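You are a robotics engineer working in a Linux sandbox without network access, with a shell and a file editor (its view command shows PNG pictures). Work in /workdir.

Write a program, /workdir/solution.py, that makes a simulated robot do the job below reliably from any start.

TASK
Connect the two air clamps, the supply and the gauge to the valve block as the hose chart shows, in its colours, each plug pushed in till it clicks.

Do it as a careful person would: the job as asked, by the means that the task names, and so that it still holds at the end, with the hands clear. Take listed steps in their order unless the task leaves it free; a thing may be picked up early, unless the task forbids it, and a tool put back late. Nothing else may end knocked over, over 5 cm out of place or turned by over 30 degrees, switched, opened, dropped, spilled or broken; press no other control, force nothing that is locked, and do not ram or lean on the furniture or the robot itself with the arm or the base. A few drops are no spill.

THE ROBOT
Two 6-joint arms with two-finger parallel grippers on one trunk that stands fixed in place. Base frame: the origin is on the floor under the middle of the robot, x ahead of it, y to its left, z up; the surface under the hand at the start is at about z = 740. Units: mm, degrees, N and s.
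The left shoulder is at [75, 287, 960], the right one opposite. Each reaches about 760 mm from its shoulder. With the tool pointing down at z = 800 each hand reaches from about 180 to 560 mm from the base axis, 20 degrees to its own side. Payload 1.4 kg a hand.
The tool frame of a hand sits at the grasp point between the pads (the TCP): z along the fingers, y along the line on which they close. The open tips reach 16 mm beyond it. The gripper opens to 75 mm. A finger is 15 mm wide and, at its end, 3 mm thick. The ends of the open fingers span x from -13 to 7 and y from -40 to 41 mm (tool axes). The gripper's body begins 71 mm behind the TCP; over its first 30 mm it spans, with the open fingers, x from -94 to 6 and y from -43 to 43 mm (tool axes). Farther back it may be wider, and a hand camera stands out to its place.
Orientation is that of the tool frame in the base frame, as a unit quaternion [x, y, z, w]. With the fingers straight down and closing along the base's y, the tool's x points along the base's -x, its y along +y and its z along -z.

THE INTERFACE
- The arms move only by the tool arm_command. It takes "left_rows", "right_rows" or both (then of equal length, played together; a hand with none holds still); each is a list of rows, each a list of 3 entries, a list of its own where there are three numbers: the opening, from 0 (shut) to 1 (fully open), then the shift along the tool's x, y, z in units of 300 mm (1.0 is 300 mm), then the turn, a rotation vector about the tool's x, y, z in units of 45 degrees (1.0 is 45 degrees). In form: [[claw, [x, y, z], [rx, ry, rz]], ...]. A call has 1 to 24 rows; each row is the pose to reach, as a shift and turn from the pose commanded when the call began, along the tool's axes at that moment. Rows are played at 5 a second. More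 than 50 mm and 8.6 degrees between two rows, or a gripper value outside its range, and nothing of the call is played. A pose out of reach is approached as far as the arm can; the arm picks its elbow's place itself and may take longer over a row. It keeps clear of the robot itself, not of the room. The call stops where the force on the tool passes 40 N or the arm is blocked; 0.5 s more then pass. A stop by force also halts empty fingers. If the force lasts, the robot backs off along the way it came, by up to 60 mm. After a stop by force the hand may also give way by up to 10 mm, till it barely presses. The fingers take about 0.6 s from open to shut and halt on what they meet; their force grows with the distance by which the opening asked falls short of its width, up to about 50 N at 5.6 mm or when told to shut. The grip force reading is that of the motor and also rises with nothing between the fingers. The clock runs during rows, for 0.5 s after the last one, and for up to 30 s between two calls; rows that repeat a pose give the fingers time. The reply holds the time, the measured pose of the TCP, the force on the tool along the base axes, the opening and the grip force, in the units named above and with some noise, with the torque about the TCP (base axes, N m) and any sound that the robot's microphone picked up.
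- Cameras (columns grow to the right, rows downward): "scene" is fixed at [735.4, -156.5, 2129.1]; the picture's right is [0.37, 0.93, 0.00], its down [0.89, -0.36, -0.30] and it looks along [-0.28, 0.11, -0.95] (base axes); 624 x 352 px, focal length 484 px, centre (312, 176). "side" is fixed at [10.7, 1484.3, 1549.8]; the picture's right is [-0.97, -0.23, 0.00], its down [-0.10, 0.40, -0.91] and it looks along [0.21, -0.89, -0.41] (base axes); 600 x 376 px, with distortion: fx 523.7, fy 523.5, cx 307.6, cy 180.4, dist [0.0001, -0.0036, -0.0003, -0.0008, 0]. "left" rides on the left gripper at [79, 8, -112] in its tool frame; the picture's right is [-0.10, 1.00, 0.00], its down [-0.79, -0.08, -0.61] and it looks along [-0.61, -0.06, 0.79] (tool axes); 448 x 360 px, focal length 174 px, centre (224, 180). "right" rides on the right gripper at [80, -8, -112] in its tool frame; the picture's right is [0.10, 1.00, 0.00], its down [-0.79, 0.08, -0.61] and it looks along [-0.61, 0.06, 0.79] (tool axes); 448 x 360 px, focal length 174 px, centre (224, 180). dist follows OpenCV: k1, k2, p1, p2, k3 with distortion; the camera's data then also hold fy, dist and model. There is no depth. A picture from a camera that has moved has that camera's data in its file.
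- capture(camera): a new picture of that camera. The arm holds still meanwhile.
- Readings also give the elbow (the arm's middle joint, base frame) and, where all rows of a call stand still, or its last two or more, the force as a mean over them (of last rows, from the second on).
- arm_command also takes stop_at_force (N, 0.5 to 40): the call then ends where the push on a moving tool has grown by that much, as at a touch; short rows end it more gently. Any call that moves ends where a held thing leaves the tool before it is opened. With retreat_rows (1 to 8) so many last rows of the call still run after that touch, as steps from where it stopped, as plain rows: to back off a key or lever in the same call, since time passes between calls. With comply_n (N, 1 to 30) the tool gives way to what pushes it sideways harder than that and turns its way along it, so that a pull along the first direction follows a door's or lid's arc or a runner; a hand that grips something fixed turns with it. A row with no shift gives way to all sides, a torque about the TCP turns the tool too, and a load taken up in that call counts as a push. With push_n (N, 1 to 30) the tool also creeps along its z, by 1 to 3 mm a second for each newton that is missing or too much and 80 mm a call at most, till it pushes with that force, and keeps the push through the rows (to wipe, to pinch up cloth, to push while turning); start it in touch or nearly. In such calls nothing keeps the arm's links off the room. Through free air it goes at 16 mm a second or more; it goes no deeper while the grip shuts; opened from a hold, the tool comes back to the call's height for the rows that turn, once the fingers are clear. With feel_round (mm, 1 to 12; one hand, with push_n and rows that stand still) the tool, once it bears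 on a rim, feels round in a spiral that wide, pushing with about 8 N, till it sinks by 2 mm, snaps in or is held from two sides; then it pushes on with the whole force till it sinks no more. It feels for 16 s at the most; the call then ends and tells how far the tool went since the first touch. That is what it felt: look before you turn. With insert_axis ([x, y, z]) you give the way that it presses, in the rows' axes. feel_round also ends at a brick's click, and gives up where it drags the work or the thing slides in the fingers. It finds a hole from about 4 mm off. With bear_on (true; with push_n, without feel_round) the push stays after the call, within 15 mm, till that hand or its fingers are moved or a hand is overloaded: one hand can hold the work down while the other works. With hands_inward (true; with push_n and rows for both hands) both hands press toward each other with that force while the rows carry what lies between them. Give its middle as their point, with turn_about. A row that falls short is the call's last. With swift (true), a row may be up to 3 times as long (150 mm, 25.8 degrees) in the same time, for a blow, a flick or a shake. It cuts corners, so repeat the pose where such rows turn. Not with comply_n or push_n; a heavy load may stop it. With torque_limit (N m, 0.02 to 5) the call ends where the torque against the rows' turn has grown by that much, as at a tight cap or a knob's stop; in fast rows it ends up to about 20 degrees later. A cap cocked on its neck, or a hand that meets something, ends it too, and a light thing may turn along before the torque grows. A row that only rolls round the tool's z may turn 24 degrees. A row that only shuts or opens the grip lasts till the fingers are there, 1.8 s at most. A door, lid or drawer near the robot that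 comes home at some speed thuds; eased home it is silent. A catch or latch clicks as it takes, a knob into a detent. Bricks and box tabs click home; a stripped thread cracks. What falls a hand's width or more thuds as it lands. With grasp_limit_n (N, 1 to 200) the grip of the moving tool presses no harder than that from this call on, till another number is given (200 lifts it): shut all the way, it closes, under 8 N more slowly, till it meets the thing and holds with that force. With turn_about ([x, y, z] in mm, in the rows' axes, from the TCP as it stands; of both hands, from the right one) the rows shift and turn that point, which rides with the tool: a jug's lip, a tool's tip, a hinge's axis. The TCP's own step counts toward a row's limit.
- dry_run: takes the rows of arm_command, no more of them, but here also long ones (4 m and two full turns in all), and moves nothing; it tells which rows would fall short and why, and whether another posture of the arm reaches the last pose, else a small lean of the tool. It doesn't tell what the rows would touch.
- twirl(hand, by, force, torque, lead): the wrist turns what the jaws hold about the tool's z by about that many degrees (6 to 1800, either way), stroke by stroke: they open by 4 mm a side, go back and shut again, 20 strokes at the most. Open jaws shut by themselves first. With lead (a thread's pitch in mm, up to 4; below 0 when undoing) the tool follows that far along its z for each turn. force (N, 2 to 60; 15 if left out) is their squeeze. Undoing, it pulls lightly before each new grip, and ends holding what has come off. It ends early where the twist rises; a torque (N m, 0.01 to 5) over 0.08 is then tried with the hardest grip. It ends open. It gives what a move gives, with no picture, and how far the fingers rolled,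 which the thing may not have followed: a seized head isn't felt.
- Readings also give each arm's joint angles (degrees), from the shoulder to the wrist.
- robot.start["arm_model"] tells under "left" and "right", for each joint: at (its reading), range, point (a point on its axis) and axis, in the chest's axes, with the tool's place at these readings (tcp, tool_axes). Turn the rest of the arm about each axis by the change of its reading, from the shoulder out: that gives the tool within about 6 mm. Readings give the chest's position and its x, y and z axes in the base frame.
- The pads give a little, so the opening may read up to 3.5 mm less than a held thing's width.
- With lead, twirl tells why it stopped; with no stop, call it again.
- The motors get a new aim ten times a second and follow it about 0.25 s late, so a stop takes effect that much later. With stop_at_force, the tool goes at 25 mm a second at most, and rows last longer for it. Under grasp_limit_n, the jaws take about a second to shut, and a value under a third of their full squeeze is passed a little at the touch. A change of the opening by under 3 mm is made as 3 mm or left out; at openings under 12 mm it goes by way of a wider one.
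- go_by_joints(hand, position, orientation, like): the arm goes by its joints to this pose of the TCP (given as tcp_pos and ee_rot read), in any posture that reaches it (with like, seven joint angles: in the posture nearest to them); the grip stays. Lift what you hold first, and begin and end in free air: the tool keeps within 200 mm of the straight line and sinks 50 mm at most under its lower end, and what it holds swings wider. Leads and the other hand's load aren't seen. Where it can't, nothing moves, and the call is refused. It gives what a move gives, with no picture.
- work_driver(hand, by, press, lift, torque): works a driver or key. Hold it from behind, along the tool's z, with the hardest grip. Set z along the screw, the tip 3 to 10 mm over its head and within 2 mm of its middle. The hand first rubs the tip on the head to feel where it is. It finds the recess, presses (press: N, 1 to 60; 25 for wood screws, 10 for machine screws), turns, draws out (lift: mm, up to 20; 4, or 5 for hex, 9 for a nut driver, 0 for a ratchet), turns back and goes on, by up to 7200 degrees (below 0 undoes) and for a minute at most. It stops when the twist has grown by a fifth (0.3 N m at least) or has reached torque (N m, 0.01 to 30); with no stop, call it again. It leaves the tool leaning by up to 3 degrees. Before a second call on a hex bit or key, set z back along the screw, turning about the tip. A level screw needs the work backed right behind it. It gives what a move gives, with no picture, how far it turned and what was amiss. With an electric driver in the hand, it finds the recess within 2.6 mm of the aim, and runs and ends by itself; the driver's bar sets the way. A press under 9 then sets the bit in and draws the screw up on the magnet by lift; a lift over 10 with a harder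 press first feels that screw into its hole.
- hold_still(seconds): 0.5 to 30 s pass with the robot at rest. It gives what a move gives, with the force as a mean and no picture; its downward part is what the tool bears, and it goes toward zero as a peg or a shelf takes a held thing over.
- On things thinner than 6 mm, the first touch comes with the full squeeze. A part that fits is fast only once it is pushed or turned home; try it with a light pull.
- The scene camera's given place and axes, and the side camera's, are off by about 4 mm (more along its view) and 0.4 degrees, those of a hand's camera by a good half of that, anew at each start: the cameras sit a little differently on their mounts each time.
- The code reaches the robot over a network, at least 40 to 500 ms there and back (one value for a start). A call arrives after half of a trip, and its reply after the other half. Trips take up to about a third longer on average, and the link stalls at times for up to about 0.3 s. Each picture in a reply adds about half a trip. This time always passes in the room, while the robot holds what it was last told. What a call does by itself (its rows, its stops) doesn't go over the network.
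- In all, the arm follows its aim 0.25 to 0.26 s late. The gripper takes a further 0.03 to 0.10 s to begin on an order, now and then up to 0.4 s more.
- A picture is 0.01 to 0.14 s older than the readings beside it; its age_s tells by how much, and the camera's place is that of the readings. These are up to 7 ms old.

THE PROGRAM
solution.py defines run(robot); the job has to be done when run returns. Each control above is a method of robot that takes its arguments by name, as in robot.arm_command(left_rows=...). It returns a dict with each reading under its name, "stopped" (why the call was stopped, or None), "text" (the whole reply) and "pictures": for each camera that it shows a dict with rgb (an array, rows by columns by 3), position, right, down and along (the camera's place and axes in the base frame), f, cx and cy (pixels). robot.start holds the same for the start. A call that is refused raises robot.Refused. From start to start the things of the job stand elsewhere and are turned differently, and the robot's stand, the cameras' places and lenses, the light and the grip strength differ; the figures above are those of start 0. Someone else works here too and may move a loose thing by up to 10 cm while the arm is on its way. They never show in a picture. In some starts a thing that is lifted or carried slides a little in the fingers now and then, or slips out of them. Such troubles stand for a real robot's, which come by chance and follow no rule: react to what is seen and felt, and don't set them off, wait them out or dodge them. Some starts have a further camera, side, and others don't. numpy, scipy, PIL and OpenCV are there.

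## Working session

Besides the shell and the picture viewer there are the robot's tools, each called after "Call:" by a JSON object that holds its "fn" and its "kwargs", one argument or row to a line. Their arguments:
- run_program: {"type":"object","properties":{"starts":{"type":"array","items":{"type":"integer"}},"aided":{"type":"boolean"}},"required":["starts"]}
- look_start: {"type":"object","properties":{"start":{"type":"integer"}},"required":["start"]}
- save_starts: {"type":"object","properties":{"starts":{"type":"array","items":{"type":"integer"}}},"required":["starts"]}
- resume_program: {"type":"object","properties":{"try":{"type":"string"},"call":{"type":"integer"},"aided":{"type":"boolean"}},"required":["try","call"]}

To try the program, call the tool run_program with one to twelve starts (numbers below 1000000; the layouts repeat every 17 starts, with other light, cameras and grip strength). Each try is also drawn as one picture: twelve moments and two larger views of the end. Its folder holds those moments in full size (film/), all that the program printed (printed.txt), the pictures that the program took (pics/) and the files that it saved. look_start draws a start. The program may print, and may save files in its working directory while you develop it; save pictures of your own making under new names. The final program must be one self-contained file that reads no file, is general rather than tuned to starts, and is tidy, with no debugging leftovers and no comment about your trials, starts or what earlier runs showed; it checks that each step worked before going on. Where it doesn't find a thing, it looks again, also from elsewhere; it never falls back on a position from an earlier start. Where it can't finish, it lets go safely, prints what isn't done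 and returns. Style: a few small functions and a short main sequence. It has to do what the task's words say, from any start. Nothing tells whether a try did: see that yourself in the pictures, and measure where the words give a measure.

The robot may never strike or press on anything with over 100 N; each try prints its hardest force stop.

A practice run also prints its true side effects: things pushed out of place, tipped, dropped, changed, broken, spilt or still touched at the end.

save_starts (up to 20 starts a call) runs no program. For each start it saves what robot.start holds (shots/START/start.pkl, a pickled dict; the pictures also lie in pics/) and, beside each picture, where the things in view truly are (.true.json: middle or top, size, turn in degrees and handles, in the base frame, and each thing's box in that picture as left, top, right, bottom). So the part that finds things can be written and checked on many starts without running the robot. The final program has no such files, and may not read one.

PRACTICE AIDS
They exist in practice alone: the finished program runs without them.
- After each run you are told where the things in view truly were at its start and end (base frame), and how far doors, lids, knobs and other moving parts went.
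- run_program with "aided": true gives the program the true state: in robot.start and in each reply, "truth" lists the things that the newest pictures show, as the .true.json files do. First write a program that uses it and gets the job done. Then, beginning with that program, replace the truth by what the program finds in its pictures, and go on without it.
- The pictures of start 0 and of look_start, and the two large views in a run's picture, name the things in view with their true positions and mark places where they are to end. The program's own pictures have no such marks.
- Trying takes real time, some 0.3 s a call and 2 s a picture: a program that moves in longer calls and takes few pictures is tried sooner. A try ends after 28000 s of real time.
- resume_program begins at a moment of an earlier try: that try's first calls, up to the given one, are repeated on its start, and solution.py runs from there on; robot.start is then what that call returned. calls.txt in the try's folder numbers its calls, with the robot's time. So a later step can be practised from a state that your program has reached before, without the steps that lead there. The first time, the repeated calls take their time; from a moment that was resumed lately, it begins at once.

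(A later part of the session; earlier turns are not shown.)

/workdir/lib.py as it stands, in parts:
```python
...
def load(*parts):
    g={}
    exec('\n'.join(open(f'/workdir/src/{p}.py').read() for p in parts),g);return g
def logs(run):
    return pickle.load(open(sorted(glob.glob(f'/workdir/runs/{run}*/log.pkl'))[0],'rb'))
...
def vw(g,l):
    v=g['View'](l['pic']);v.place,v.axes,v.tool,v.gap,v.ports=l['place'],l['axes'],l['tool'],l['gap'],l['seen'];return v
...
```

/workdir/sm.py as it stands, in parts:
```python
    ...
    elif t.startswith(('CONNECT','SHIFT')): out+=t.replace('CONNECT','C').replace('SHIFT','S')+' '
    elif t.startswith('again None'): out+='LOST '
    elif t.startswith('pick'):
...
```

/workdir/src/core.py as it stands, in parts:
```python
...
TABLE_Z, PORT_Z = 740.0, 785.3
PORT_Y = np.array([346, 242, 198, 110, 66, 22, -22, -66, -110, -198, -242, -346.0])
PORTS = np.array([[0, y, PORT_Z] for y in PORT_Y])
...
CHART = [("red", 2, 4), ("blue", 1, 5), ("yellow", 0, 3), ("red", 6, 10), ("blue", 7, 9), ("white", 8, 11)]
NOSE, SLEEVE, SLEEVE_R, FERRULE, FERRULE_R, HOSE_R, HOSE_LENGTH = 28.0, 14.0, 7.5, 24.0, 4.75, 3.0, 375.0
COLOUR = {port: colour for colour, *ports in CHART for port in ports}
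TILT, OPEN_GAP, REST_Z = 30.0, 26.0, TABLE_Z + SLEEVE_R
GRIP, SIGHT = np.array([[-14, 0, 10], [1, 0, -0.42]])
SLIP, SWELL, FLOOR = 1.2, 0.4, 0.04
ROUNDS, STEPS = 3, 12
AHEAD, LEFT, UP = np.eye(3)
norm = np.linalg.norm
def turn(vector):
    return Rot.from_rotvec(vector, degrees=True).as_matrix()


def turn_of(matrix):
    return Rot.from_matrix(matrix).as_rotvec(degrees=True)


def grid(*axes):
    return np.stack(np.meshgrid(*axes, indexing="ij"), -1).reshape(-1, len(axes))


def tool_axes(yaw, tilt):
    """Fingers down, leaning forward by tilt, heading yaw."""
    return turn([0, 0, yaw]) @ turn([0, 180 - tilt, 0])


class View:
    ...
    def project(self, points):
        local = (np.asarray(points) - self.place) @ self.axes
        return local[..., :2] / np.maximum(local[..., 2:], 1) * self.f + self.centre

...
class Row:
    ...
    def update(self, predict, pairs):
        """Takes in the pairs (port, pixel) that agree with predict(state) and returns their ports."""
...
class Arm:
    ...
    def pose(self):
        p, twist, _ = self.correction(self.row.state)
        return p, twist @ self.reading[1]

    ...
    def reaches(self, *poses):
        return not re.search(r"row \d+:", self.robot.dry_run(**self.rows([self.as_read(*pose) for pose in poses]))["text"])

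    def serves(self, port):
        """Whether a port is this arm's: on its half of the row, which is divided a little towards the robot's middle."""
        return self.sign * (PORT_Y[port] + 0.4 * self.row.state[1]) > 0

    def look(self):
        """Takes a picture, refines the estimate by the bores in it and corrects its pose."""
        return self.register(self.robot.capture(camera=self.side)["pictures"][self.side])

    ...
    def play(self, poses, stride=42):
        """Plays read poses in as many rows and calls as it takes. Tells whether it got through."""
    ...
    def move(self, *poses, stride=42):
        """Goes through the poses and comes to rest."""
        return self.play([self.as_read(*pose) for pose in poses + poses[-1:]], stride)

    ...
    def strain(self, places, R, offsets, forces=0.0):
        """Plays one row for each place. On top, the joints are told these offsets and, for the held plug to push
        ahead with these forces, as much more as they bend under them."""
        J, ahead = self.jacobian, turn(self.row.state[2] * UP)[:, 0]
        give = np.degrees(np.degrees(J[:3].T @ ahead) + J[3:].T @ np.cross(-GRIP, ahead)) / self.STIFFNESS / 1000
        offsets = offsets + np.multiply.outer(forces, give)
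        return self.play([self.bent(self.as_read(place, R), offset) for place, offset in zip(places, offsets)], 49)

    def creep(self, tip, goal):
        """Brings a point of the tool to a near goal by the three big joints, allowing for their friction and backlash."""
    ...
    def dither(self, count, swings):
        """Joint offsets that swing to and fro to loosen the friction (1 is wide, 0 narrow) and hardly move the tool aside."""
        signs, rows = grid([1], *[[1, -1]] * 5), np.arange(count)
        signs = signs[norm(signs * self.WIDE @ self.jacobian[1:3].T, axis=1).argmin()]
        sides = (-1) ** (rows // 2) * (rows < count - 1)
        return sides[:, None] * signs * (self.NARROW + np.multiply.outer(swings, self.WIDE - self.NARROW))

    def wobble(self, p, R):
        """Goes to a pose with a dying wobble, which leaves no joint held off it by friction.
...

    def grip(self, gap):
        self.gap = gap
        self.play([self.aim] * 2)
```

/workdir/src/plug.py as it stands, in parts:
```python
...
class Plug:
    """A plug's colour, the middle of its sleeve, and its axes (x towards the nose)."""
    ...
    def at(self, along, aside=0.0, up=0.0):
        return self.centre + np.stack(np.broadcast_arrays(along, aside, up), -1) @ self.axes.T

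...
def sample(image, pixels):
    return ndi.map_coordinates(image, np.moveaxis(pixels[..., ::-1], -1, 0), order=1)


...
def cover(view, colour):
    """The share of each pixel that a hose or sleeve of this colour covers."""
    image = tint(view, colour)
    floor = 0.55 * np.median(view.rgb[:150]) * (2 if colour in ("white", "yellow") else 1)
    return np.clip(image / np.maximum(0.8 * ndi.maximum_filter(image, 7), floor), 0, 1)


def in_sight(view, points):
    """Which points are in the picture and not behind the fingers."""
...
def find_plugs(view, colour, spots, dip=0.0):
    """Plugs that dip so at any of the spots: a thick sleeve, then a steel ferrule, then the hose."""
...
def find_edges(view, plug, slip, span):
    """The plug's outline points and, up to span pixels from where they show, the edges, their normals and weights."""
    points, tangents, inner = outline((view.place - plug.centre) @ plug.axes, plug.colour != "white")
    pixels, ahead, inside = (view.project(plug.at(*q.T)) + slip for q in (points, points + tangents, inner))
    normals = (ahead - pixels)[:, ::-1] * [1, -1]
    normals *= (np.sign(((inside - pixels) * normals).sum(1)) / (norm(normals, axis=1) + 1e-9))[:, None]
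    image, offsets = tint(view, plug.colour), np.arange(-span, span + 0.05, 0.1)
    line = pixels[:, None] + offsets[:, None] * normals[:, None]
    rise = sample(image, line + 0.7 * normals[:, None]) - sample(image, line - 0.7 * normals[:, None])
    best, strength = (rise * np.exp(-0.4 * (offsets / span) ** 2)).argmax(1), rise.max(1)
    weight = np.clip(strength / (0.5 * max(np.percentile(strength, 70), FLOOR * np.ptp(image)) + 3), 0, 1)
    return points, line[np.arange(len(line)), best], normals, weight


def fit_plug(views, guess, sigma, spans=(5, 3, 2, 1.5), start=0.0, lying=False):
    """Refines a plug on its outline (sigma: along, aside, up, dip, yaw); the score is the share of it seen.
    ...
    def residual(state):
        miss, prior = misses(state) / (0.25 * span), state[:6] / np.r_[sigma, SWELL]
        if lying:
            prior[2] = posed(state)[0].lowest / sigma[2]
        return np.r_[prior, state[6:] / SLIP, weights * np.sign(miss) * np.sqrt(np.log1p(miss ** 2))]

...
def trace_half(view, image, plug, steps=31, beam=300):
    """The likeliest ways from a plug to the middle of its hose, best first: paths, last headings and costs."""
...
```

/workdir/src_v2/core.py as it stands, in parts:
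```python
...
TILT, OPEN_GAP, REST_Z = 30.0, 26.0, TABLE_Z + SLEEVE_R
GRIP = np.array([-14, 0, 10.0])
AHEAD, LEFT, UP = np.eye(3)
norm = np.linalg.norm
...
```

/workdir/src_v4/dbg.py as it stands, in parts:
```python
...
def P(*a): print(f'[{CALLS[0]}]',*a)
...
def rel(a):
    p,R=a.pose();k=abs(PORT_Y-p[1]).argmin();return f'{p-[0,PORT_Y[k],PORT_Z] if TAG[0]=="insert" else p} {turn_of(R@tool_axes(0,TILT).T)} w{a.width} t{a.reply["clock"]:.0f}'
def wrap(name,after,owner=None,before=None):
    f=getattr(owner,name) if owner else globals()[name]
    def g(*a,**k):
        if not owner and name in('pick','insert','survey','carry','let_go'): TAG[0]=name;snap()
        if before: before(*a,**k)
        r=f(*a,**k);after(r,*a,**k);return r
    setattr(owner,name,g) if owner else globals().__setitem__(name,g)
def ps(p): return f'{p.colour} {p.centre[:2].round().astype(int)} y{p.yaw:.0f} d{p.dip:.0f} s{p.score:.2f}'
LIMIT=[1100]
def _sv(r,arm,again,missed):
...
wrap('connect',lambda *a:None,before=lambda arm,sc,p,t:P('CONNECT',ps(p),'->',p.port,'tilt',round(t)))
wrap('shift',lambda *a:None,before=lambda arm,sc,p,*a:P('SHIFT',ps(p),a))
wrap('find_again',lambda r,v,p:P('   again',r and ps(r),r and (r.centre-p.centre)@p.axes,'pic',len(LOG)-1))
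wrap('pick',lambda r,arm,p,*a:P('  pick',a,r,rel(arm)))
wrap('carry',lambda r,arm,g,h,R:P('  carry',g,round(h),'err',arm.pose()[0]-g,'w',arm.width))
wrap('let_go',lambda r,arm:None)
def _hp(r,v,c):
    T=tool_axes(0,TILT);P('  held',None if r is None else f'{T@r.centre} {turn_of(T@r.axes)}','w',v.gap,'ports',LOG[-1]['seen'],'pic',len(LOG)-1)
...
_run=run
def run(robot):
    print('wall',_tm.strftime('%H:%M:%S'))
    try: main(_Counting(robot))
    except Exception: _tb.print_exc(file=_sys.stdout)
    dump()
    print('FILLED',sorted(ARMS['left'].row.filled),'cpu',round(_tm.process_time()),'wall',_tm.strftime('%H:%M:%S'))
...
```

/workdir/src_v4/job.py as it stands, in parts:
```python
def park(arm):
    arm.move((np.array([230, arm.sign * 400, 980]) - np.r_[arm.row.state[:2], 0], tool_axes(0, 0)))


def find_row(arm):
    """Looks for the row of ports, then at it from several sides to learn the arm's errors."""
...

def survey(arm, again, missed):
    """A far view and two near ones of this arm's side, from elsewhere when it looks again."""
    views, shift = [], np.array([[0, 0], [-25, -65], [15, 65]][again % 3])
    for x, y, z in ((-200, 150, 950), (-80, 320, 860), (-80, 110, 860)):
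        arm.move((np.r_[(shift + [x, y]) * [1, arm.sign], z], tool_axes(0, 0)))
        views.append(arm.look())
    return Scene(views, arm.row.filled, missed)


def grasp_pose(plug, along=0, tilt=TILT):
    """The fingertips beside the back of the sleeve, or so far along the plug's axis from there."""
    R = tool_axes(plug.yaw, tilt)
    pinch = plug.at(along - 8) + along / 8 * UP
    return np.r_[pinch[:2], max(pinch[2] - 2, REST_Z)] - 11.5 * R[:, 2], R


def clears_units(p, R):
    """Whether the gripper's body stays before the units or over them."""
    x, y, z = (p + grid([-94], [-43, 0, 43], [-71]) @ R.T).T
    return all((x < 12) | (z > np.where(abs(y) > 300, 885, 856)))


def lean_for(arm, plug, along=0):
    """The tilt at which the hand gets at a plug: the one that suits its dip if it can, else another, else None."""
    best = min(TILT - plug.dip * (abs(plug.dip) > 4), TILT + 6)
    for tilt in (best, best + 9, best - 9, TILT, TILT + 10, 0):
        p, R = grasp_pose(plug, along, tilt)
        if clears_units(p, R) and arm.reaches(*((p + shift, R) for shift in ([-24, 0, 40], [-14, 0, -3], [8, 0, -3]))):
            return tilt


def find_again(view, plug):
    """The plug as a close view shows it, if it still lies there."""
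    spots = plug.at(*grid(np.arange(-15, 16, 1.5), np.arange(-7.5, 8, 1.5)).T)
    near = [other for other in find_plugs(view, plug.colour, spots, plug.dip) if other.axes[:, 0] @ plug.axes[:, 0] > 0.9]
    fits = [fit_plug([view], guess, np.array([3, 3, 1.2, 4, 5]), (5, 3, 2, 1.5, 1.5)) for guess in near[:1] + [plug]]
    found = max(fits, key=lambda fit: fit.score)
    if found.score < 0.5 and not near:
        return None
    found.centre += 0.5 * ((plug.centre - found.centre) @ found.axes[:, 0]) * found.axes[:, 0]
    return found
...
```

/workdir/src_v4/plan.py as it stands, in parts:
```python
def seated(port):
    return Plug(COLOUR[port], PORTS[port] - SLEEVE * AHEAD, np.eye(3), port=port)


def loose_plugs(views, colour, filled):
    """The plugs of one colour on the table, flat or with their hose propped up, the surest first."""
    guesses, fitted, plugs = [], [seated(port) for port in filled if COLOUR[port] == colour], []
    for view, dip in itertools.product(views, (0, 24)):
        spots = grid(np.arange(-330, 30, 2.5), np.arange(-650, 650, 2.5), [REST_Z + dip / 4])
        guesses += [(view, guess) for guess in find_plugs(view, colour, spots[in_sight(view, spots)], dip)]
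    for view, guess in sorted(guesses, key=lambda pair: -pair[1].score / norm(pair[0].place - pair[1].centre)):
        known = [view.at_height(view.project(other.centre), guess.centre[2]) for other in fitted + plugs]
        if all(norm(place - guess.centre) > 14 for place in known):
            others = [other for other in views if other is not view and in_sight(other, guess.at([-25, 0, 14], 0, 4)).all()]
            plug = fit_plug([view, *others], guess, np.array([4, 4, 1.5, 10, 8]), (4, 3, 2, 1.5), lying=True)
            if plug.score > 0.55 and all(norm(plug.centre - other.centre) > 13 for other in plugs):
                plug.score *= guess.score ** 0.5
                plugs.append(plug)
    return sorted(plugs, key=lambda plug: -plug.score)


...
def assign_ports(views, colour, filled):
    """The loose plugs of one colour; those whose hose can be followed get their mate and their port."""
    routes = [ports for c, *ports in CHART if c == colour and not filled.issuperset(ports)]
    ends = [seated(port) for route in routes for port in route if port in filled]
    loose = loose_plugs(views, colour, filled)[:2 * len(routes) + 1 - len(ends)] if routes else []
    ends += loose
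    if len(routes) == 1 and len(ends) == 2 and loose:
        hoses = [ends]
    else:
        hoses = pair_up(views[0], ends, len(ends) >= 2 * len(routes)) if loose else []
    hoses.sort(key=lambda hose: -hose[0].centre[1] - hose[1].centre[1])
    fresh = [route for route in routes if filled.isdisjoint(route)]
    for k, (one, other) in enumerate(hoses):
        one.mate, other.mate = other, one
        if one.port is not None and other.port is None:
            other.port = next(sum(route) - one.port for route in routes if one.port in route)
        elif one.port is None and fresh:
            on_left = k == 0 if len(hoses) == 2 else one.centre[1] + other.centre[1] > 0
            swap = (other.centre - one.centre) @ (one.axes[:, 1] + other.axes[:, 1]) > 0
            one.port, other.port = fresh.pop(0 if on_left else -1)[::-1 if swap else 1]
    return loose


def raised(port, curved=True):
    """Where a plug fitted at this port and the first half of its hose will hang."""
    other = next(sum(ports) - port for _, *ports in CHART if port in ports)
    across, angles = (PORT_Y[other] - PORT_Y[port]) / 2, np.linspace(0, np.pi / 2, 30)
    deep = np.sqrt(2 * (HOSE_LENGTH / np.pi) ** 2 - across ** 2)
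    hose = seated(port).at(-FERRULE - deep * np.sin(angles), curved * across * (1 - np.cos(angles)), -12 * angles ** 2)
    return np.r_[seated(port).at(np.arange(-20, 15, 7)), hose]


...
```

```bash
cd /workdir; python3 - <<'E'
s=open('src/core.py').read()
s=s.replace("SLIP, SWELL, FLOOR = 1.2, 0.4, 0.04\n","")
s=s.replace("GRIP, SIGHT = np.array([[-14, 0, 10], [1, 0, -0.42]])\n","GRIP = np.array([-14, 0, 10.0])\n")
s=s.replace("TILT, OPEN_GAP, REST_Z = 30.0, 26.0, TABLE_Z + SLEEVE_R","TILT, REST_Z = 30.0, TABLE_Z + SLEEVE_R\nOPEN_GAP, LIGHT_GAP, SHUT_GAP = 26.0, 14.0, 2.0")
s=s.replace("ROUNDS, STEPS = 3, 12","ROUNDS, STEPS = 4, 12")
a=s.index("    def serves(self, port):");b=s.index("    def look(self):")
s=s[:a]+s[b:]
s=s.replace('''    def grip(self, gap):
        self.gap = gap
        self.play([self.aim] * 2)''','''    def glide(self, places, counts, R):
        """Goes from place to place in so many rows each, wobbling all the way so that friction leaves no lag."""
        path = np.concatenate([np.linspace(p, q, n + 1)[1:] for p, q, n in zip(places, places[1:], counts)])
        self.strain(path, R, self.dither(len(path), np.linspace(0.7, 0.2, len(path))))

    def grip(self, gap):
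        self.gap = gap
        self.play([self.aim] * 2)''')
open('src/core.py','w').write(s)
s=open('src/plug.py').read()
s=s.replace("FLOOR * np.ptp","0.04 * np.ptp").replace("np.r_[sigma, SWELL]","np.r_[sigma, 0.3]").replace("state[6:] / SLIP","state[6:] / 1.2")
open('src/plug.py','w').write(s)

s=open('src/plan.py').read()
s=s.replace('''    hoses.sort(key=lambda hose: -hose[0].centre[1] - hose[1].centre[1])
    fresh = [route for route in routes if filled.isdisjoint(route)]
    for k, (one, other) in enumerate(hoses):''','''    fresh = [route for route in routes if filled.isdisjoint(route)]
    middle = np.mean([plug.centre[1] for plug in loose]) if len(loose) > 2 else 0
    for one, other in hoses:''')
s=s.replace("on_left = k == 0 if len(hoses) == 2 else one.centre[1] + other.centre[1] > 0","on_left = one.centre[1] + other.centre[1] > 2 * middle")
s=s[:s.index("def raised(")]+'''def stiff_parts(ports):
    """Points along the plugs fitted at these ports."""
    return np.reshape([seated(port).at(np.arange(-28, 15, 7)) for port in ports], (-1, 3))


def hanging(port):
    """Where the first half of a hose will hang that is fitted at this port and at its other end."""
    other = next(sum(ports) - port for _, *ports in CHART if port in ports)
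    across, angles = (PORT_Y[other] - PORT_Y[port]) / 2, np.linspace(0, np.pi / 2, 30)
    deep = np.sqrt(2 * (HOSE_LENGTH / np.pi) ** 2 - across ** 2)
    return seated(port).at(-FERRULE - deep * np.sin(angles), across * (1 - np.cos(angles)), -12 * angles ** 2)


def off_fingers(plug, points, shifts):
    """How far the points are ahead of and beside the slanting fingers that take this plug, were they shifted so."""
    local = (points - plug.at(-8) - shifts[..., None, :]) @ turn(plug.yaw * UP)
    return abs(local[..., 0] + np.tan(np.radians(TILT)) * (points[:, 2] - REST_Z)), abs(local[..., 1])


def cramp(plug, points, room, shifts=np.zeros(3)):
    """How much the points (0 to 1) are in the way of those fingers, if they need so much room to each side."""
    ahead, beside = off_fingers(plug, points, shifts)
    return (np.clip((22 - ahead) / 10, 0, 1) * np.clip((room - beside) / 10, 0, 1)).max(-1, initial=0)


def burden(plug, ports, hoses, shifts=np.zeros(3)):
    """Fitted plugs keep the fingers from a loose plug under them; their hoses only have to be nudged aside."""
    return 1.5 * cramp(plug, stiff_parts(ports), 44, shifts) + 0.3 * cramp(plug, hoses, 30, shifts)


class Scene:
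    """What one survey shows: the loose plugs and the raised hoses of the fitted ones."""

    def __init__(self, views, filled, missed):
        self.views, self.filled, self.missed = views, filled, missed
        colours = sorted(set(COLOUR.values()))
        self.covers = [np.max([cover(view, colour) for colour in colours], axis=0) for view in views]
        self.plugs = [plug for colour in colours for plug in assign_ports(views, colour, filled)]
        halves = [trace_half(views[0], cover(views[0], COLOUR[port]), seated(port), beam=100)[0][0] for port in filled]
        self.hoses = np.concatenate([stiff_parts(filled), *halves])

    def effort(self, plug, along=0):
        """How hard it is to take a plug so far along its axis: what hangs above, what lies beside it, earlier misses."""
        feet = plug.at(*grid(np.arange(-14, 7, 3) + along, [-16, -14, -12, 12, 14, 16], [-3]).T)
        slants = [abs((view.place - plug.centre) @ plug.axes[:, 1]) / (view.place[2] - TABLE_Z)
                  + norm(view.place - plug.centre) / 500 - 3 * in_sight(view, feet).mean() for view in self.views]
        k = np.argmin(slants)
        lying = np.mean(sample(self.covers[k], self.views[k].project(feet)) > 0.5)
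        misses = sum(norm(spot - plug.at(along)) < 10 for spot in self.missed)
        return burden(plug, self.filled, self.hoses, along * plug.axes[:, 0]) + lying + 0.7 * misses

    def harms(self, plug):
        """For each loose plug of another hose, how much more it will be buried once this plug's hose is fitted."""
        ports = {plug.port, plug.mate.port} - self.filled
        hoses = np.concatenate([hanging(port) for port in ports])
        return {other: max(0, burden(other, ports, hoses) - burden(other, self.filled, self.hoses))
                for other in self.plugs if other not in (plug, plug.mate)}

    def cost(self, plug):
        """A begun hose comes first. An end that is led towards its mate would push the mate under the ports."""
        mate, target = plug.mate, PORT_Y[plug.port]
        if mate.port in self.filled:
            return self.effort(plug) - 3
        apart = (target - mate.centre[1]) * np.sign(target - PORT_Y[mate.port])
        span = abs(target - PORT_Y[mate.port])
        return (np.clip(1.7 - apart / 100, 0, 3) + 0.4 * self.effort(plug) + self.effort(mate)
                + sum(self.harms(plug).values()) + span / 400 + abs(target + PORT_Y[mate.port]) / 600)

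    def way_in(self, plug, along):
        """The shift by which shut fingers get down past the raised hoses, to slide over the plug beneath them."""
        shifts = grid(np.arange(-30, 31, 5), np.arange(-36, 37, 3), [0]) @ turn(plug.yaw * UP).T
        ahead, beside = off_fingers(plug, self.hoses, shifts + along * plug.axes[:, 0])
        room = np.hypot(np.maximum(ahead - 7, 0), np.maximum(beside - 5, 0)).min(1, initial=99)
        tips = plug.at(along - 8) + shifts
        return shifts[np.argmin(norm(shifts, axis=1) + 3 * np.maximum(17 - room, 0) + 5 * np.maximum(tips[:, 0], 0))]

    def free_spots(self, plug, urgent):
        """Places to lay a plug down, best first: off other plugs, and clear of hoses now and later."""
        level = Plug(plug.colour, np.zeros(3), np.eye(3))
        spots = grid([-120, -90], plug.centre[1] + np.arange(-132, 133, 6), [REST_Z])
        costs = 2 * cramp(level, self.hoses, 30, spots) + abs(spots[:, 1] - plug.centre[1]) / 200 + (spots[:, 0] < -100) / 8
        costs += norm(spots - plug.centre, axis=1) < 25
        for port in set(range(len(PORTS))) - self.filled - {plug.port}:
            costs += (1 if port in urgent else 0.3) * cramp(level, hanging(port), 30, spots)
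        for other in self.plugs:
            if other is not plug:
                gaps = abs(spots[:, None] - other.at(np.arange(-25, 30, 10)))
                costs += 2 * (np.clip((32 - gaps[..., 1]) / 10, 0, 1) * (gaps[..., 0] < 38)).max(1)
        if plug.port is not None:
            target = PORT_Y[plug.port]
            costs += abs(spots[:, 1] - target) / 400 + np.maximum(-np.sign(target) * spots[:, 1], 0) / 100
        return spots[np.argsort(costs)]
'''
open('src/plan.py','w').write(s)

s=open('src/job.py').read()
head=s[:s.index("def survey(")]
s=head+'''def survey(arm, again, missed):
    """A far view and two near ones of this arm's side, from elsewhere when it looks again."""
    views, shift = [], np.array([[0, 0], [-25, -65], [15, 65]][again % 3])
    for x, y, z in ((-200, 150, 950), (-80, 320, 860), (-80, 110, 860)):
        arm.move((np.r_[(shift + [x, y]) * [1, arm.sign], z], tool_axes(0, 0)))
        views.append(arm.look())
    return Scene(views, arm.row.filled, missed)


def grasp_pose(plug, along=0, tilt=TILT):
    """The fingertips beside the back of the sleeve, or so far along the plug's axis from there."""
    R = tool_axes(plug.yaw, tilt)
    pinch = plug.at(along - 8) + along / 8 * UP
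    return np.r_[pinch[:2], max(pinch[2] - 2, REST_Z)] - 11.5 * R[:, 2], R


def clears_units(p, R):
    """Whether the gripper's body stays before the units or over them."""
    x, y, z = (p + grid([-94], [-43, 0, 43], [-71]) @ R.T).T
    return all((x < 12) | (z > np.where(abs(y) > 300, 885, 856)))


def lean_for(arm, plug, along=0, tilts=(TILT, TILT + 8, TILT - 8, 10, 0, 45)):
    """The first of these tilts at which the hand gets at a plug, or None."""
    for tilt in tilts:
        p, R = grasp_pose(plug, along, tilt)
        if clears_units(p, R) and arm.reaches(*((p + shift, R) for shift in (-66 * R[:, 2], [-12, 0, -3], [8, 0, -3]))):
            return tilt


def find_again(view, plug):
    """The plug as a close view shows it, if it still lies there."""
    spots = plug.at(*grid(np.arange(-15, 16, 1.5), np.arange(-7.5, 8, 1.5)).T)
    near = [other for other in find_plugs(view, plug.colour, spots, plug.dip) if other.axes[:, 0] @ plug.axes[:, 0] > 0.9]
    fits = [fit_plug([view], guess, np.array([3, 3, 1.2, 4, 5]), (5, 3, 2, 1.5, 1.5), lying=True) for guess in near[:1] + [plug]]
    found = max(fits, key=lambda fit: fit.score)
    if found.score < 0.5 and not near:
        return None
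    found.centre += 0.5 * ((plug.centre - found.centre) @ found.axes[:, 0]) * found.axes[:, 0]
    return found


def pick(arm, scene, plug, along, tilt):
    """Looks at a plug from close by, takes it, and presses it flat on the table if its hose props it up.

    Tells whether the fingers hold something of the right width.
    """
    p, R = grasp_pose(plug, along, tilt)
    high, arm.gap = p - 62 * R[:, 2], SHUT_GAP
    arm.move((np.r_[high[:2], 860], R), (high + 8 * UP, R))
    arm.wobble(high, R)
    plug = find_again(arm.look(), plug)
    if plug is None:
        return False
    p, R = grasp_pose(plug, along, tilt)
    low, aside = p - 25 * R[:, 2], scene.way_in(plug, along)
    arm.glide([high, p - 62 * R[:, 2] + aside, low + aside, low], (3, 4, 4) if aside.any() else (1, 4, 0), R)
    arm.gap = OPEN_GAP
    arm.glide([low, low, p, p], (2, 7, 3), R)
    if abs((arm.pose()[0] - p) @ plug.axes).max() > 7:
        return False
    flat = np.r_[p[:2], REST_Z - 11.5 * R[2, 2]]
    if along == 0 and p[2] > flat[2] + 1.5:
        arm.grip(LIGHT_GAP)
        arm.glide([p, flat - UP, flat - UP], (8, 3), R)
    arm.grip(SHUT_GAP)
    return (11.5 if along == 0 else 3.2) < arm.width < 15.5


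def carry(arm, goal, height, axes):
    """Draws the held plug out from under the ports, lifts it so high and brings the hand to the goal."""
    p, R = arm.pose()
    clear = np.array([min(p[0], -75), p[1], p[2] + 6])
    over = np.array([min(goal[0], -85), goal[1], height])
    arm.move((clear, R), (np.r_[clear[:2], height], R), (over, axes), (goal, axes), stride=20)


def passes_fitted(arm, y):
    low, high = sorted((arm.pose()[0][1], y))
    return any(low - 25 < PORT_Y[port] < high + 25 for port in arm.row.filled)


def let_go(arm):
    arm.grip(OPEN_GAP)
    p, R = arm.pose()
    clear = p - 45 * R[:, 2]
    clear[0] = max(clear[0], min(p[0], -145))
    arm.move((clear, R), (np.r_[clear[:2], 870], R))


def held_plug(view, colour, tilt):
    """A plug that was taken at this tilt, in the tool's frame, if it still sits well enough to be pushed in."""
    p, R = view.tool
    axes = R @ tool_axes(0, tilt).T
    guess = Plug(colour, p + 11.5 * R[:, 2] + 8 * axes[:, 0], axes)
    plug = max((fit_plug([view], guess, np.array([4, 3.5, 1.5, 8, 1.5]), start=start) for start in (0, 7, -7)),
               key=lambda plug: plug.score)
    slid = (plug.centre - guess.centre) @ plug.axes[:, 0]
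    if view.gap < 11 or plug.score < 0.3 or not -7 < slid < 12 or norm(turn_of(plug.axes @ axes.T)) > 14:
        return None
    return Plug(colour, (plug.centre - p) @ R, R.T @ plug.axes)


def before(arm, port):
    """The place of the plug's nose from which the hand's camera sees the bore over it, between the fingers."""
    return PORTS[port] + [-24, 3 * arm.sign, -7]


def line_up(arm, port, tilt):
    """Brings the held plug level before the port.

    Returns its nose in the tool's frame, the tool's axes and the camera's line of sight, or None if it sits badly.
    """
    R = tool_axes(0, tilt)
    nose = (NOSE * AHEAD - GRIP) @ R
    for aside in (0, 0, 4, -4):
        goal = before(arm, port) + aside * LEFT
        arm.wobble(goal + [-11, 0, 4.5] - R @ nose, R)
        arm.creep(nose, goal)
        view = arm.look()
        held = held_plug(view, COLOUR[port], tilt)
        if held is None:
            return None
        nose, level = held.at(NOSE), turn(AHEAD * -np.degrees(np.arcsin(held.axes[1, 2]))) @ held.axes.T
        if norm(turn_of(level @ R.T)) > 4:
            R = level
        elif port in view.ports or len(view.ports) > 2:
            break
    sight = view.tool[0] + view.tool[1] @ nose - view.place
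    return nose, R, sight / sight[0]


def touch(arm, nose, mouth, sight):
    """Creeps along the line of sight, the one way in which the nose's place is unsure, till the nose meets the port."""
    for depth in (-12, -5, 8, 16, 24):
        arm.creep(nose, mouth + depth * sight)
        p, R = arm.pose()
        if depth > 0 and (p + R @ nose)[0] < depth - 3:
            break
    return p + R @ nose


def press(arm, place, R, force):
    """Pushes the plug ahead with this force and eases off. Returns how far the hand has gone from the place."""
    ramp = np.linspace(0, force, 2 + force // 4)[1:]
    forces = np.r_[1, 2, ramp, [force] * 3, ramp[-2::-1], 0]
    offsets = arm.dither(len(forces), 0.45)
    offsets[:2] = 0
    arm.strain([place + 4 * AHEAD] * len(forces), R, offsets, forces)
    return arm.pose()[0] - place


def push_home(arm, port, R):
    """Pushes a plug that has entered its bore until it clicks, taking a fresh grip between the pushes."""
    for force in (33, 35, 37):
        press(arm, arm.pose()[0], R, force)
        if arm.clicked:
            break
        arm.grip(OPEN_GAP - 3)
        R = tool_axes(0, TILT)
        arm.wobble(seated(port).at(-6, 0, -3) + GRIP, R)
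        arm.grip(SHUT_GAP)
        if arm.width < 11:
            break
    return arm.clicked


def insert(arm, port, tilt):
    """Feels for the bore with the held plug and pushes it home. Tells whether it clicked."""
    for aside, up in ((0, 1), (0, 2.5), (-2, 1), (2, 1), (0, -1)):
        lined = line_up(arm, port, tilt)
        if lined is None:
            return False
        (nose, R, sight), arm.clicked = lined, False
        went = press(arm, touch(arm, nose, PORTS[port] + [0, aside, up], sight) - R @ nose, R, 13)
        entered = 1.5 < went[0] < 13 and norm(went[1:]) < 6
        if arm.clicked or entered and push_home(arm, port, R):
            return True
        place = arm.pose()[0]
        forces = np.interp(np.arange(11), [0, 3, 5, 8], [0, 1, 1, 0]) * (-10 if entered else -1)
        arm.strain(place - np.outer(np.interp(np.arange(11), [5, 10], [0, 30]), AHEAD), R, arm.dither(11, 0.6), forces)
        if arm.width < 11:
            break
    return False


def lay_down(arm, spot, along, tilt, height):
    goal, R = grasp_pose(Plug(None, spot, np.eye(3)), along, tilt)
    carry(arm, goal - 4 * UP, height, R)


def connect(arm, scene, plug, tilt):
    goal = before(arm, plug.port) + GRIP - (NOSE + 11) * AHEAD + 4 * UP
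    if pick(arm, scene, plug, 0, tilt):
        carry(arm, goal, goal[2] + 42 * passes_fitted(arm, goal[1]), tool_axes(0, tilt))
        if insert(arm, plug.port, tilt):
            arm.row.filled.add(plug.port)
        elif arm.width > 11:
            lay_down(arm, np.array([-95, goal[1], REST_Z]), 0, tilt, goal[2])
    else:
        scene.missed.append(plug.at(0))
    let_go(arm)


def shift(arm, scene, plug, urgent=()):
    """Lays a plug down at a free spot, clear of the urgent ports, taking it wherever it is easiest to get at."""
    ways = sorted((0, -20, -42), key=lambda along: scene.effort(plug, along) - along / 100)
    along, tilt = next(((along, tilt) for along in ways if (tilt := lean_for(arm, plug, along)) is not None), (0, None))
    spots = scene.free_spots(plug, urgent)[:30]
    spot = next((spot for spot in spots if lean_for(arm, Plug(None, spot, np.eye(3)), tilts=[TILT])), None)
    if spot is not None and tilt is not None and pick(arm, scene, plug, along, tilt):
        lay_down(arm, spot, along, tilt, 832 if passes_fitted(arm, spot[1]) else arm.pose()[0][2] + 12)
    else:
        scene.missed.append(plug.at(along))
    let_go(arm)


def within_reach(arm, plug):
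    return any(lean_for(arm, plug, along) is not None for along in (0, -42))


def step(arm, scene, ports, shifts):
    """Fits the next plug to one of these ports, or first moves what is in the way. Tells whether it found work."""
    plugs = sorted((plug for plug in scene.plugs if plug.port in ports), key=scene.cost)
    plug = next((plug for plug in plugs if within_reach(arm, plug)), None)
    if plug is None:
        return False
    tilt = lean_for(arm, plug, tilts=(TILT, TILT + 8, TILT - 8))
    troubles = {**scene.harms(plug), plug: scene.effort(plug) + 10 * (tilt is None)}
    worst = next((other for other in sorted(troubles, key=troubles.get, reverse=True)
                  if troubles[other] > 1.1 + 0.5 * shifts[plug.port] and within_reach(arm, other)), None)
    if worst:
        shift(arm, scene, worst, (plug.port, plug.mate.port))
        shifts[plug.port] += 1
    else:
        connect(arm, scene, plug, tilt)
    return True


def serve(arm, ports, missed, shifts):
    """Fills these ports as far as this arm can. Tells whether it touched anything.

    When three surveys show nothing to fit, it moves a plug that it cannot place or that is for the other arm.
    """
    again, busy = 0, False
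    for _ in range(STEPS):
        scene = survey(arm, again, missed)
        if ports <= scene.filled:
            break
        again = 0 if step(arm, scene, ports, shifts) else again + 1
        busy |= again % 3 == 0
        if again == 3:
            strays = [plug for plug in scene.plugs if plug.port not in ports and arm.sign * plug.centre[1] > -60]
            if strays:
                shift(arm, scene, min(strays, key=scene.effort))
            break
    return busy


def work(arms):
    """Each arm fills its half of the row, then both help where they reach, till a last look finds all ports filled."""
    row, missed, shifts = arms[0].row, [], np.zeros(len(PORTS))
    for k, arm in enumerate(arms * ROUNDS):
        busy = True
        if arm.oriented or find_row(arm):
            mine = (arm.sign * PORT_Y > 0) | (k > 1) & (arm.sign * (PORT_Y + row.state[1]) > -80)
            busy = serve(arm, set(np.nonzero(mine)[0].tolist()), missed, shifts)
        park(arm)
        if not busy and len(row.filled) == len(PORTS):
            return


'''+s[s.index("def run("):]
open('src/job.py','w').write(s)

s=open('src/dbg.py').read()
s=s.replace("wrap('pick',lambda r,arm,p,*a:P('  pick',a,r,rel(arm)))","wrap('pick',lambda r,arm,sc,p,*a:P('  pick',a,r,rel(arm)))\nwrap('way_in',lambda r,sc,p,al:r.any() and P('   aside',r@turn(p.yaw*UP)),Scene)")
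s=s.replace("def _hp(r,v,c):","def _hp(r,v,c,t):")
s=s.replace("before=lambda arm,sc,p,*a:P('SHIFT',ps(p),a))","before=lambda arm,sc,p,*a:P('SHIFT',ps(p),a))")
s=s.replace("LIMIT=[1100]","LIMIT=[1000]")
open('src/dbg.py','w').write(s)
s=open('sm.py').read()
s=s.replace("    elif t.startswith('again None')","    elif t.startswith('aside'): out+='a(%s,%s) '%tuple(str(round(float(x))) for x in re.findall(r'-?\\d+\\.\\d',t)[:2])\n    elif t.startswith('again None')")
open('sm.py','w').write(s)
E
./mk.sh core plug plan job dbg; python3 -c "import solution"; cat > t13.py <<'E'
from lib import *
g=load('core','plug','plan');globals().update({k:g[k] for k in g if not k.startswith('__')})
L=logs(sys.argv[1])
for k in map(int,sys.argv[2:]):
    V=[vw(g,l) for l in L[k:k+3]];fill=set(L[k+2]['filled']);sg=1 if L[k]['side']=='left' else -1
    sc=Scene(V,fill,[]);print('--',k,sorted(fill))
    for p in sorted(sc.plugs,key=lambda p:-p.centre[1]):
        if sg*p.centre[1]>-160: print(f'  {p.colour:6}{p.centre[:2].round()} y{p.yaw:.0f} d{p.dip:.0f} s{p.score:.2f} ->{p.port} e{sc.effort(p):.2f}','' if p.port is None else f'c{sc.cost(p):.2f} h{max(sc.harms(p).values(),default=0):.2f}',(sc.way_in(p,0)@turn(p.yaw*UP))[:2].round())
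E
python3 t13.py 044 4 14 34 61 81 103; python3 t13.py 045 4 44 58 70
```

```text
-- 4 []
  yellow[-139.  406.] y33 d0 s0.89 ->0 e0.00 c3.14 h0.16 [0. 0.]
  yellow[-106.  337.] y41 d5 s0.94 ->3 e0.00 c1.53 h0.16 [0. 0.]
  blue  [-77. 252.] y-4 d0 s0.91 ->1 e0.00 c2.50 h0.54 [0. 0.]
  blue  [-77. 161.] y-2 d0 s0.87 ->5 e0.00 c1.61 h0.54 [0. 0.]
  red   [-118.  120.] y4 d1 s0.93 ->2 e0.00 c1.33 h0.11 [0. 0.]
  red   [-111.   26.] y5 d-2 s0.75 ->4 e0.45 c2.21 h0.11 [0. 0.]
  blue  [-148.    4.] y36 d6 s0.95 ->7 e0.17 c2.22 h0.18 [0. 0.]
  red   [-35.   1.] y-7 d1 s0.87 ->6 e0.00 c2.37 h0.30 [0. 0.]
  red   [-39. -96.] y-7 d0 s0.93 ->10 e0.12 c1.34 h0.30 [0. 0.]
  blue  [ -88. -159.] y7 d0 s0.79 ->9 e0.43 c1.29 h0.18 [0. 0.]
-- 14 [2, 4]
  yellow[-138.  405.] y33 d0 s0.89 ->0 e0.00 c3.09 h0.13 [0. 0.]
  yellow[-105.  337.] y41 d5 s0.89 ->3 e0.00 c1.48 h0.13 [0. 0.]
  blue  [-76. 251.] y-4 d0 s0.84 ->1 e0.00 c2.45 h0.54 [0. 0.]
  blue  [-78. 162.] y-2 d-0 s0.88 ->5 e0.02 c1.54 h0.54 [0. 0.]
  blue  [-147.   -4.] y31 d8 s0.97 ->7 e0.00 c2.05 h0.17 [0. 0.]
  red   [-36.  -4.] y-9 d0 s0.82 ->6 e0.00 c2.37 h0.30 [0. 0.]
  red   [-39. -96.] y-7 d-0 s0.93 ->10 e0.12 c1.34 h0.30 [0. 0.]
  blue  [ -87. -159.] y8 d-2 s0.86 ->9 e0.24 c1.14 h0.17 [0. 0.]
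-- 34 [0, 1, 2, 4, 5]
  yellow[-27. 294.] y41 d26 s0.56 ->3 e1.52 c-1.48 h0.00 [0. 0.]
  red   [-68. -11.] y-5 d-0 s0.94 ->6 e0.00 c2.47 h0.30 [0. 0.]
  blue  [-176.  -16.] y41 d2 s0.84 ->7 e0.00 c2.24 h0.30 [0. 0.]
  red   [-57. -88.] y2 d-2 s0.95 ->10 e0.14 c1.35 h0.30 [0. 0.]
  blue  [ -89. -158.] y12 d-1 s0.87 ->9 e0.24 c1.31 h0.30 [0. 0.]
-- 61 [0, 1, 2, 4, 5]
  red   [-67.  -6.] y-6 d-2 s0.86 ->6 e0.00 c2.36 h0.30 [0. 0.]
  blue  [-177.   -9.] y40 d4 s0.75 ->7 e0.14 c2.05 h0.30 [0. 0.]
  red   [-58. -85.] y0 d2 s0.89 ->10 e0.00 c1.29 h0.30 [0. 0.]
  blue  [ -90. -155.] y11 d2 s0.91 ->9 e0.00 c1.32 h0.30 [0. 0.]
  white [ -49. -229.] y-12 d1 s0.97 ->8 e0.00 c1.66 h0.30 [0. 0.]
  white [ -78. -321.] y-12 d2 s0.91 ->11 e0.00 c2.19 h0.30 [0. 0.]
-- 81 [0, 1, 2, 4, 5, 6, 9, 10, 11]
  white [18. 56.] y179 d1 s0.32 ->None e0.17  [25.  3.]
  blue  [-52. -43.] y31 d4 s0.80 ->7 e0.14 c-2.86 h0.00 [0. 0.]
  white [ -49. -226.] y3 d17 s0.66 ->8 e0.37 c-2.63 h0.00 [10.  9.]
-- 103 [0, 1, 2, 4, 5, 6, 7, 9, 10, 11]
  white [ -49. -226.] y4 d16 s0.74 ->8 e0.37 c-2.63 h0.00 [ 5. 12.]
  white [  12. -367.] y-3 d5 s0.31 ->None e1.90  [-5. -3.]
-- 4 []
  yellow[-101.  411.] y35 d1 s0.88 ->0 e0.00 c3.26 h0.30 [0. 0.]
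  yellow[-48. 336.] y38 d1 s0.84 ->3 e0.00 c1.65 h0.30 [0. 0.]
  blue  [-107.  252.] y-22 d2 s0.94 ->1 e0.00 c1.88 h0.00 [0. 0.]
  blue  [-139.  161.] y-22 d1 s0.92 ->5 e0.00 c0.99 h0.00 [0. 0.]
  red   [-127.   13.] y7 d1 s0.96 ->2 e0.00 c1.36 h0.30 [0. 0.]
  red   [-38. -31.] y2 d-0 s0.90 ->6 e0.00 c2.46 h0.30 [0. 0.]
  red   [-111.  -69.] y10 d3 s0.95 ->4 e0.29 c3.41 h0.30 [0. 0.]
  red   [ -35. -128.] y2 d-0 s0.93 ->10 e0.24 c1.69 h0.30 [0. 0.]
-- 44 [0, 2, 4, 5]
  yellow[-10. 308.] y49 d2 s0.73 ->3 e0.00 c-3.00 h0.00 [0. 0.]
  blue  [-27. 269.] y30 d6 s0.86 ->1 e0.38 c-2.62 h0.00 [0. 0.]
  red   [-39. -31.] y-1 d0 s0.83 ->6 e0.00 c2.19 h0.30 [0. 0.]
  red   [ -35. -128.] y5 d-2 s0.92 ->10 e0.26 c1.40 h0.30 [0. 0.]
-- 58 [0, 1, 2, 4, 5]
  yellow[-10. 209.] y-8 d19 s0.55 ->3 e2.18 c-0.82 h0.00 [0. 6.]
  blue  [-23.   8.] y169 d-4 s0.29 ->None e1.80  [-0.  3.]
  red   [-39. -31.] y-0 d-1 s0.80 ->6 e0.00 c2.17 h0.30 [0. 0.]
  red   [ -36. -128.] y2 d-0 s0.96 ->10 e0.24 c1.39 h0.30 [0. 0.]
-- 70 [0, 1, 4, 5]
  yellow[-70. 128.] y-35 d10 s0.84 ->3 e0.50 c-2.50 h0.00 [0. 0.]
  red   [-39. -28.] y-0 d1 s0.83 ->6 e0.00 c1.96 h0.30 [0. 0.]
  red   [ -36. -125.] y2 d1 s0.88 ->10 e0.00 c1.30 h0.30 [0. 0.]
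  blue  [-140. -160.] y30 d1 s0.92 ->7 e0.00 c0.77 h0.00 [0. 0.]
  blue  [ -91. -243.] y30 d1 s0.94 ->9 e0.00 c2.09 h0.00 [0. 0.]
  white [ -72. -318.] y14 d0 s0.90 ->8 e0.00 c1.95 h0.30 [0. 0.]
  white [ -48. -412.] y13 d1 s0.93 ->11 e0.00 c3.37 h0.30 [0. 0.]
```

```bash
cd /workdir; python3 - <<'E'
s=open('src/plan.py').read()
s=s.replace('''            if plug.score > 0.55 and all(norm(plug.centre - other.centre) > 13 for other in plugs):''','''            if plug.score > 0.55 and plug.at(-60)[0] < 10 and all(norm(plug.centre - other.centre) > 13 for other in plugs):''')
open('src/plan.py','w').write(s)
s=open('src/job.py').read()
a=s.index("    again, busy = 0, False");b=s.index("def work(")
s=s[:a]+'''    again, idle = 0, 0
    for count in range(STEPS):
        scene = survey(arm, again, missed)
        done = len(scene.filled)
        if ports <= scene.filled:
            return count > 0
        idle = 0 if step(arm, scene, ports, shifts) else idle + 1
        again = 0 if len(scene.filled) > done else again + 1
        if idle == 3:
            strays = [plug for plug in scene.plugs if plug.port not in ports and arm.sign * plug.centre[1] > -60]
            if strays:
                shift(arm, scene, min(strays, key=scene.effort))
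            break
    return True


'''+s[b:]
s=s.replace("Tells whether it touched anything.","Tells whether any was empty.")
open('src/job.py','w').write(s)
E
./mk.sh core plug plan job dbg; python3 -c "import solution"
```

```text
(no output)
```

Call:
{"fn": "run_program", "kwargs": {
  "starts": [2],
  "aided": true
}}

```text
start 2: the program ran to its end; ended at 95 s after 45 calls; force stops 0; side effects: wj hose blue b is still touched; picture: runs/046_start2/film.png
truly, at the start (base frame, mm): yellow clamp hose middle [321.0, 307.0, 746.0]; yellow hose plug middle [386.0, 410.0, 747.0], turned -55.0 degrees; yellow hose plug middle [439.0, 336.0, 747.0], turned -52.0 degrees; blue clamp hose middle [260.0, 247.0, 744.0]; blue hose plug middle [381.0, 251.0, 748.0], turned -112.0 degrees; blue hose plug middle [349.0, 160.0, 747.0], turned -112.0 degrees; red clamp hose middle [257.0, -43.0, 746.0]; red hose plug middle [360.0, 15.0, 747.0], turned -83.0 degrees; red hose plug middle [376.0, -66.0, 748.0], turned -80.0 degrees; red clamp hose middle [337.0, -81.0, 744.0]; red hose plug middle [449.0, -30.0, 747.0], turned -89.0 degrees; red hose plug middle [451.0, -126.0, 747.0], turned -89.0 degrees; blue clamp hose middle [275.0, -258.0, 744.0]; blue hose plug middle [348.0, -159.0, 747.0], turned -60.0 degrees; blue hose plug middle [397.0, -242.0, 747.0], turned -60.0 degrees; white clamp hose middle [317.0, -392.0, 744.0]
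truly, at the end (base frame, mm): yellow clamp hose middle [338.0, 256.0, 746.0]; yellow hose plug middle [350.0, 377.0, 748.0], turned -27.0 degrees; yellow hose plug middle [423.0, 339.0, 748.0], turned -26.0 degrees; blue clamp hose middle [346.0, 108.0, 756.0]; blue hose plug middle [402.0, 260.0, 748.0], turned -43.0 degrees; blue hose plug middle [474.0, 22.0, 785.0], turned -90.0 degrees; red clamp hose middle [257.0, -43.0, 746.0]; red hose plug middle [360.0, 15.0, 747.0], turned -83.0 degrees; red hose plug middle [376.0, -66.0, 748.0], turned -80.0 degrees; red clamp hose middle [337.0, -81.0, 744.0]; red hose plug middle [449.0, -30.0, 747.0], turned -89.0 degrees; red hose plug middle [451.0, -126.0, 747.0], turned -89.0 degrees; blue clamp hose middle [275.0, -258.0, 744.0]; blue hose plug middle [348.0, -159.0, 747.0], turned -60.0 degrees; blue hose plug middle [397.0, -242.0, 747.0], turned -60.0 degrees; white clamp hose middle [317.0, -392.0, 744.0]
88 -> 0 e0.00 c3.25
        yellow [-49 336] y38 d1 s0.83 -> 3 e0.00 c1.66
        blue [-107  252] y-22 d2 s0.92 -> 1 e0.00 c1.88
        blue [-139  161] y-21 d0 s0.92 -> 5 e0.00 c0.99
        red [-127   13] y7 d0 s0.98 -> 2 e0.00 c1.36
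        red [-38 -31] y3 d-1 s0.91 -> 6 e0.00 c2.47
        red [-111  -69] y9 d4 s0.97 -> 4 e0.29 c3.41
        red [ -35 -128] y3 d-1 s0.91 -> 10 e0.24 c1.69
[21] CONNECT blue [-139  161] y-21 d0 s0.92 -> 5 tilt 22
[23]    wob 19 [-0.8  0.1 -0.6]
[24]    again blue [-139  160] y-21 d0 s0.93 [ 1.0 -0.6 -0.9] pic 7
[25]    wob 5 [-3.2  3.0  3.2]
[26]    wob 12 [-3.5  2.3  0.5]
[27]   pick (0, 22.0) True [-153.6  166.6  758.6] [  1.4   8.3 -21.1] w13.4 t45
[28]   carry [-77.0  25.0 792.3] 792 err [ 2.1  2.3  3.9] w 13.4
[29]    wob 19 [ 0.8  1.2  1.3]
[31]   held [19.4 -4.1 -7.6] [  0.2 -10.6  -2.3] w 13.4 ports [1, 2, 3, 5, 7, 8, 9, 10] pic 8
[34]    touch [ 5.8  0.1 -2.0] [-1.5  6.6  2.1] prev [-1.2  0.2 -3.2] [ 0.2 -0.1  2.2]
[35]    touch [ 6.9 -0.7 -5.8] [-0.8  7.9  2.1] prev [ 0.2 -0.1  2.2] [-2.2  0.7  1.2]
[36]    push 13 [ 8.6 -1.0 -4.9] [ 0.4  8.2  0.1]
[37]    ! ['row 14 (left hand): the arm was blocked']
[37]    push 33 [15.5  0.7 -1.5] [-0.1  6.9  0.4]
[39]    wob 19 [ 3.6  5.0 -1.6]
[41]    ! ['row 14 (left hand): the arm was blocked']
[41]    push 35 [ 23.9   1.1   6.1] [-0.2 -1.4  1.0]
[43]    wob 19 [ 3.8  6.3  0.3]
[45]    ! ['heard: snap', 'row 15 (left hand): the arm was blocked']
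[45]    push 37 [ 28.6   1.5  10.8] [-0.8 -2.6  1.2]
Traceback (most recent call last):
  File "solution.py", line 1042, in run
    try: main(_Counting(robot))
         ~~~~^^^^^^^^^^^^^^^^^^
  File "solution.py", line 959, in run
    work(arms)
    ~~~~^^^^^^
  File "solution.py", line 948, in work
    busy = serve(arm, set(np.nonzero(mine)[0].tolist()), missed, shifts)
  File "solution.py", line 931, in serve
    idle = 0 if step(arm, scene, ports, shifts) else idle + 1
                ~~~~^^^^^^^^^^^^^^^^^^^^^^^^^^^
  File "solution.py", line 916, in step
    connect(arm, scene, plug, tilt)
    ~~~~~~~^^^^^^^^^^^^^^^^^^^^^^^^
  File "solution.py", line 1003, in g
    r=f(*a,**k);after(r,*a,**k);return r
  File "solution.py", line 876, in connect
    if insert(arm, plug.port, tilt):
       ~~~~~~^^^^^^^^^^^^^^^^^^^^^^
  File "solution.py", line 1003, in g
    r=f(*a,**k);after(r,*a,**k);return r
                ~~~~~^^^^^^^^^^
TypeError: <lambda>() takes 3 positional arguments but 4 were given
FILLED [] cpu 6 wall 15:12:11
```

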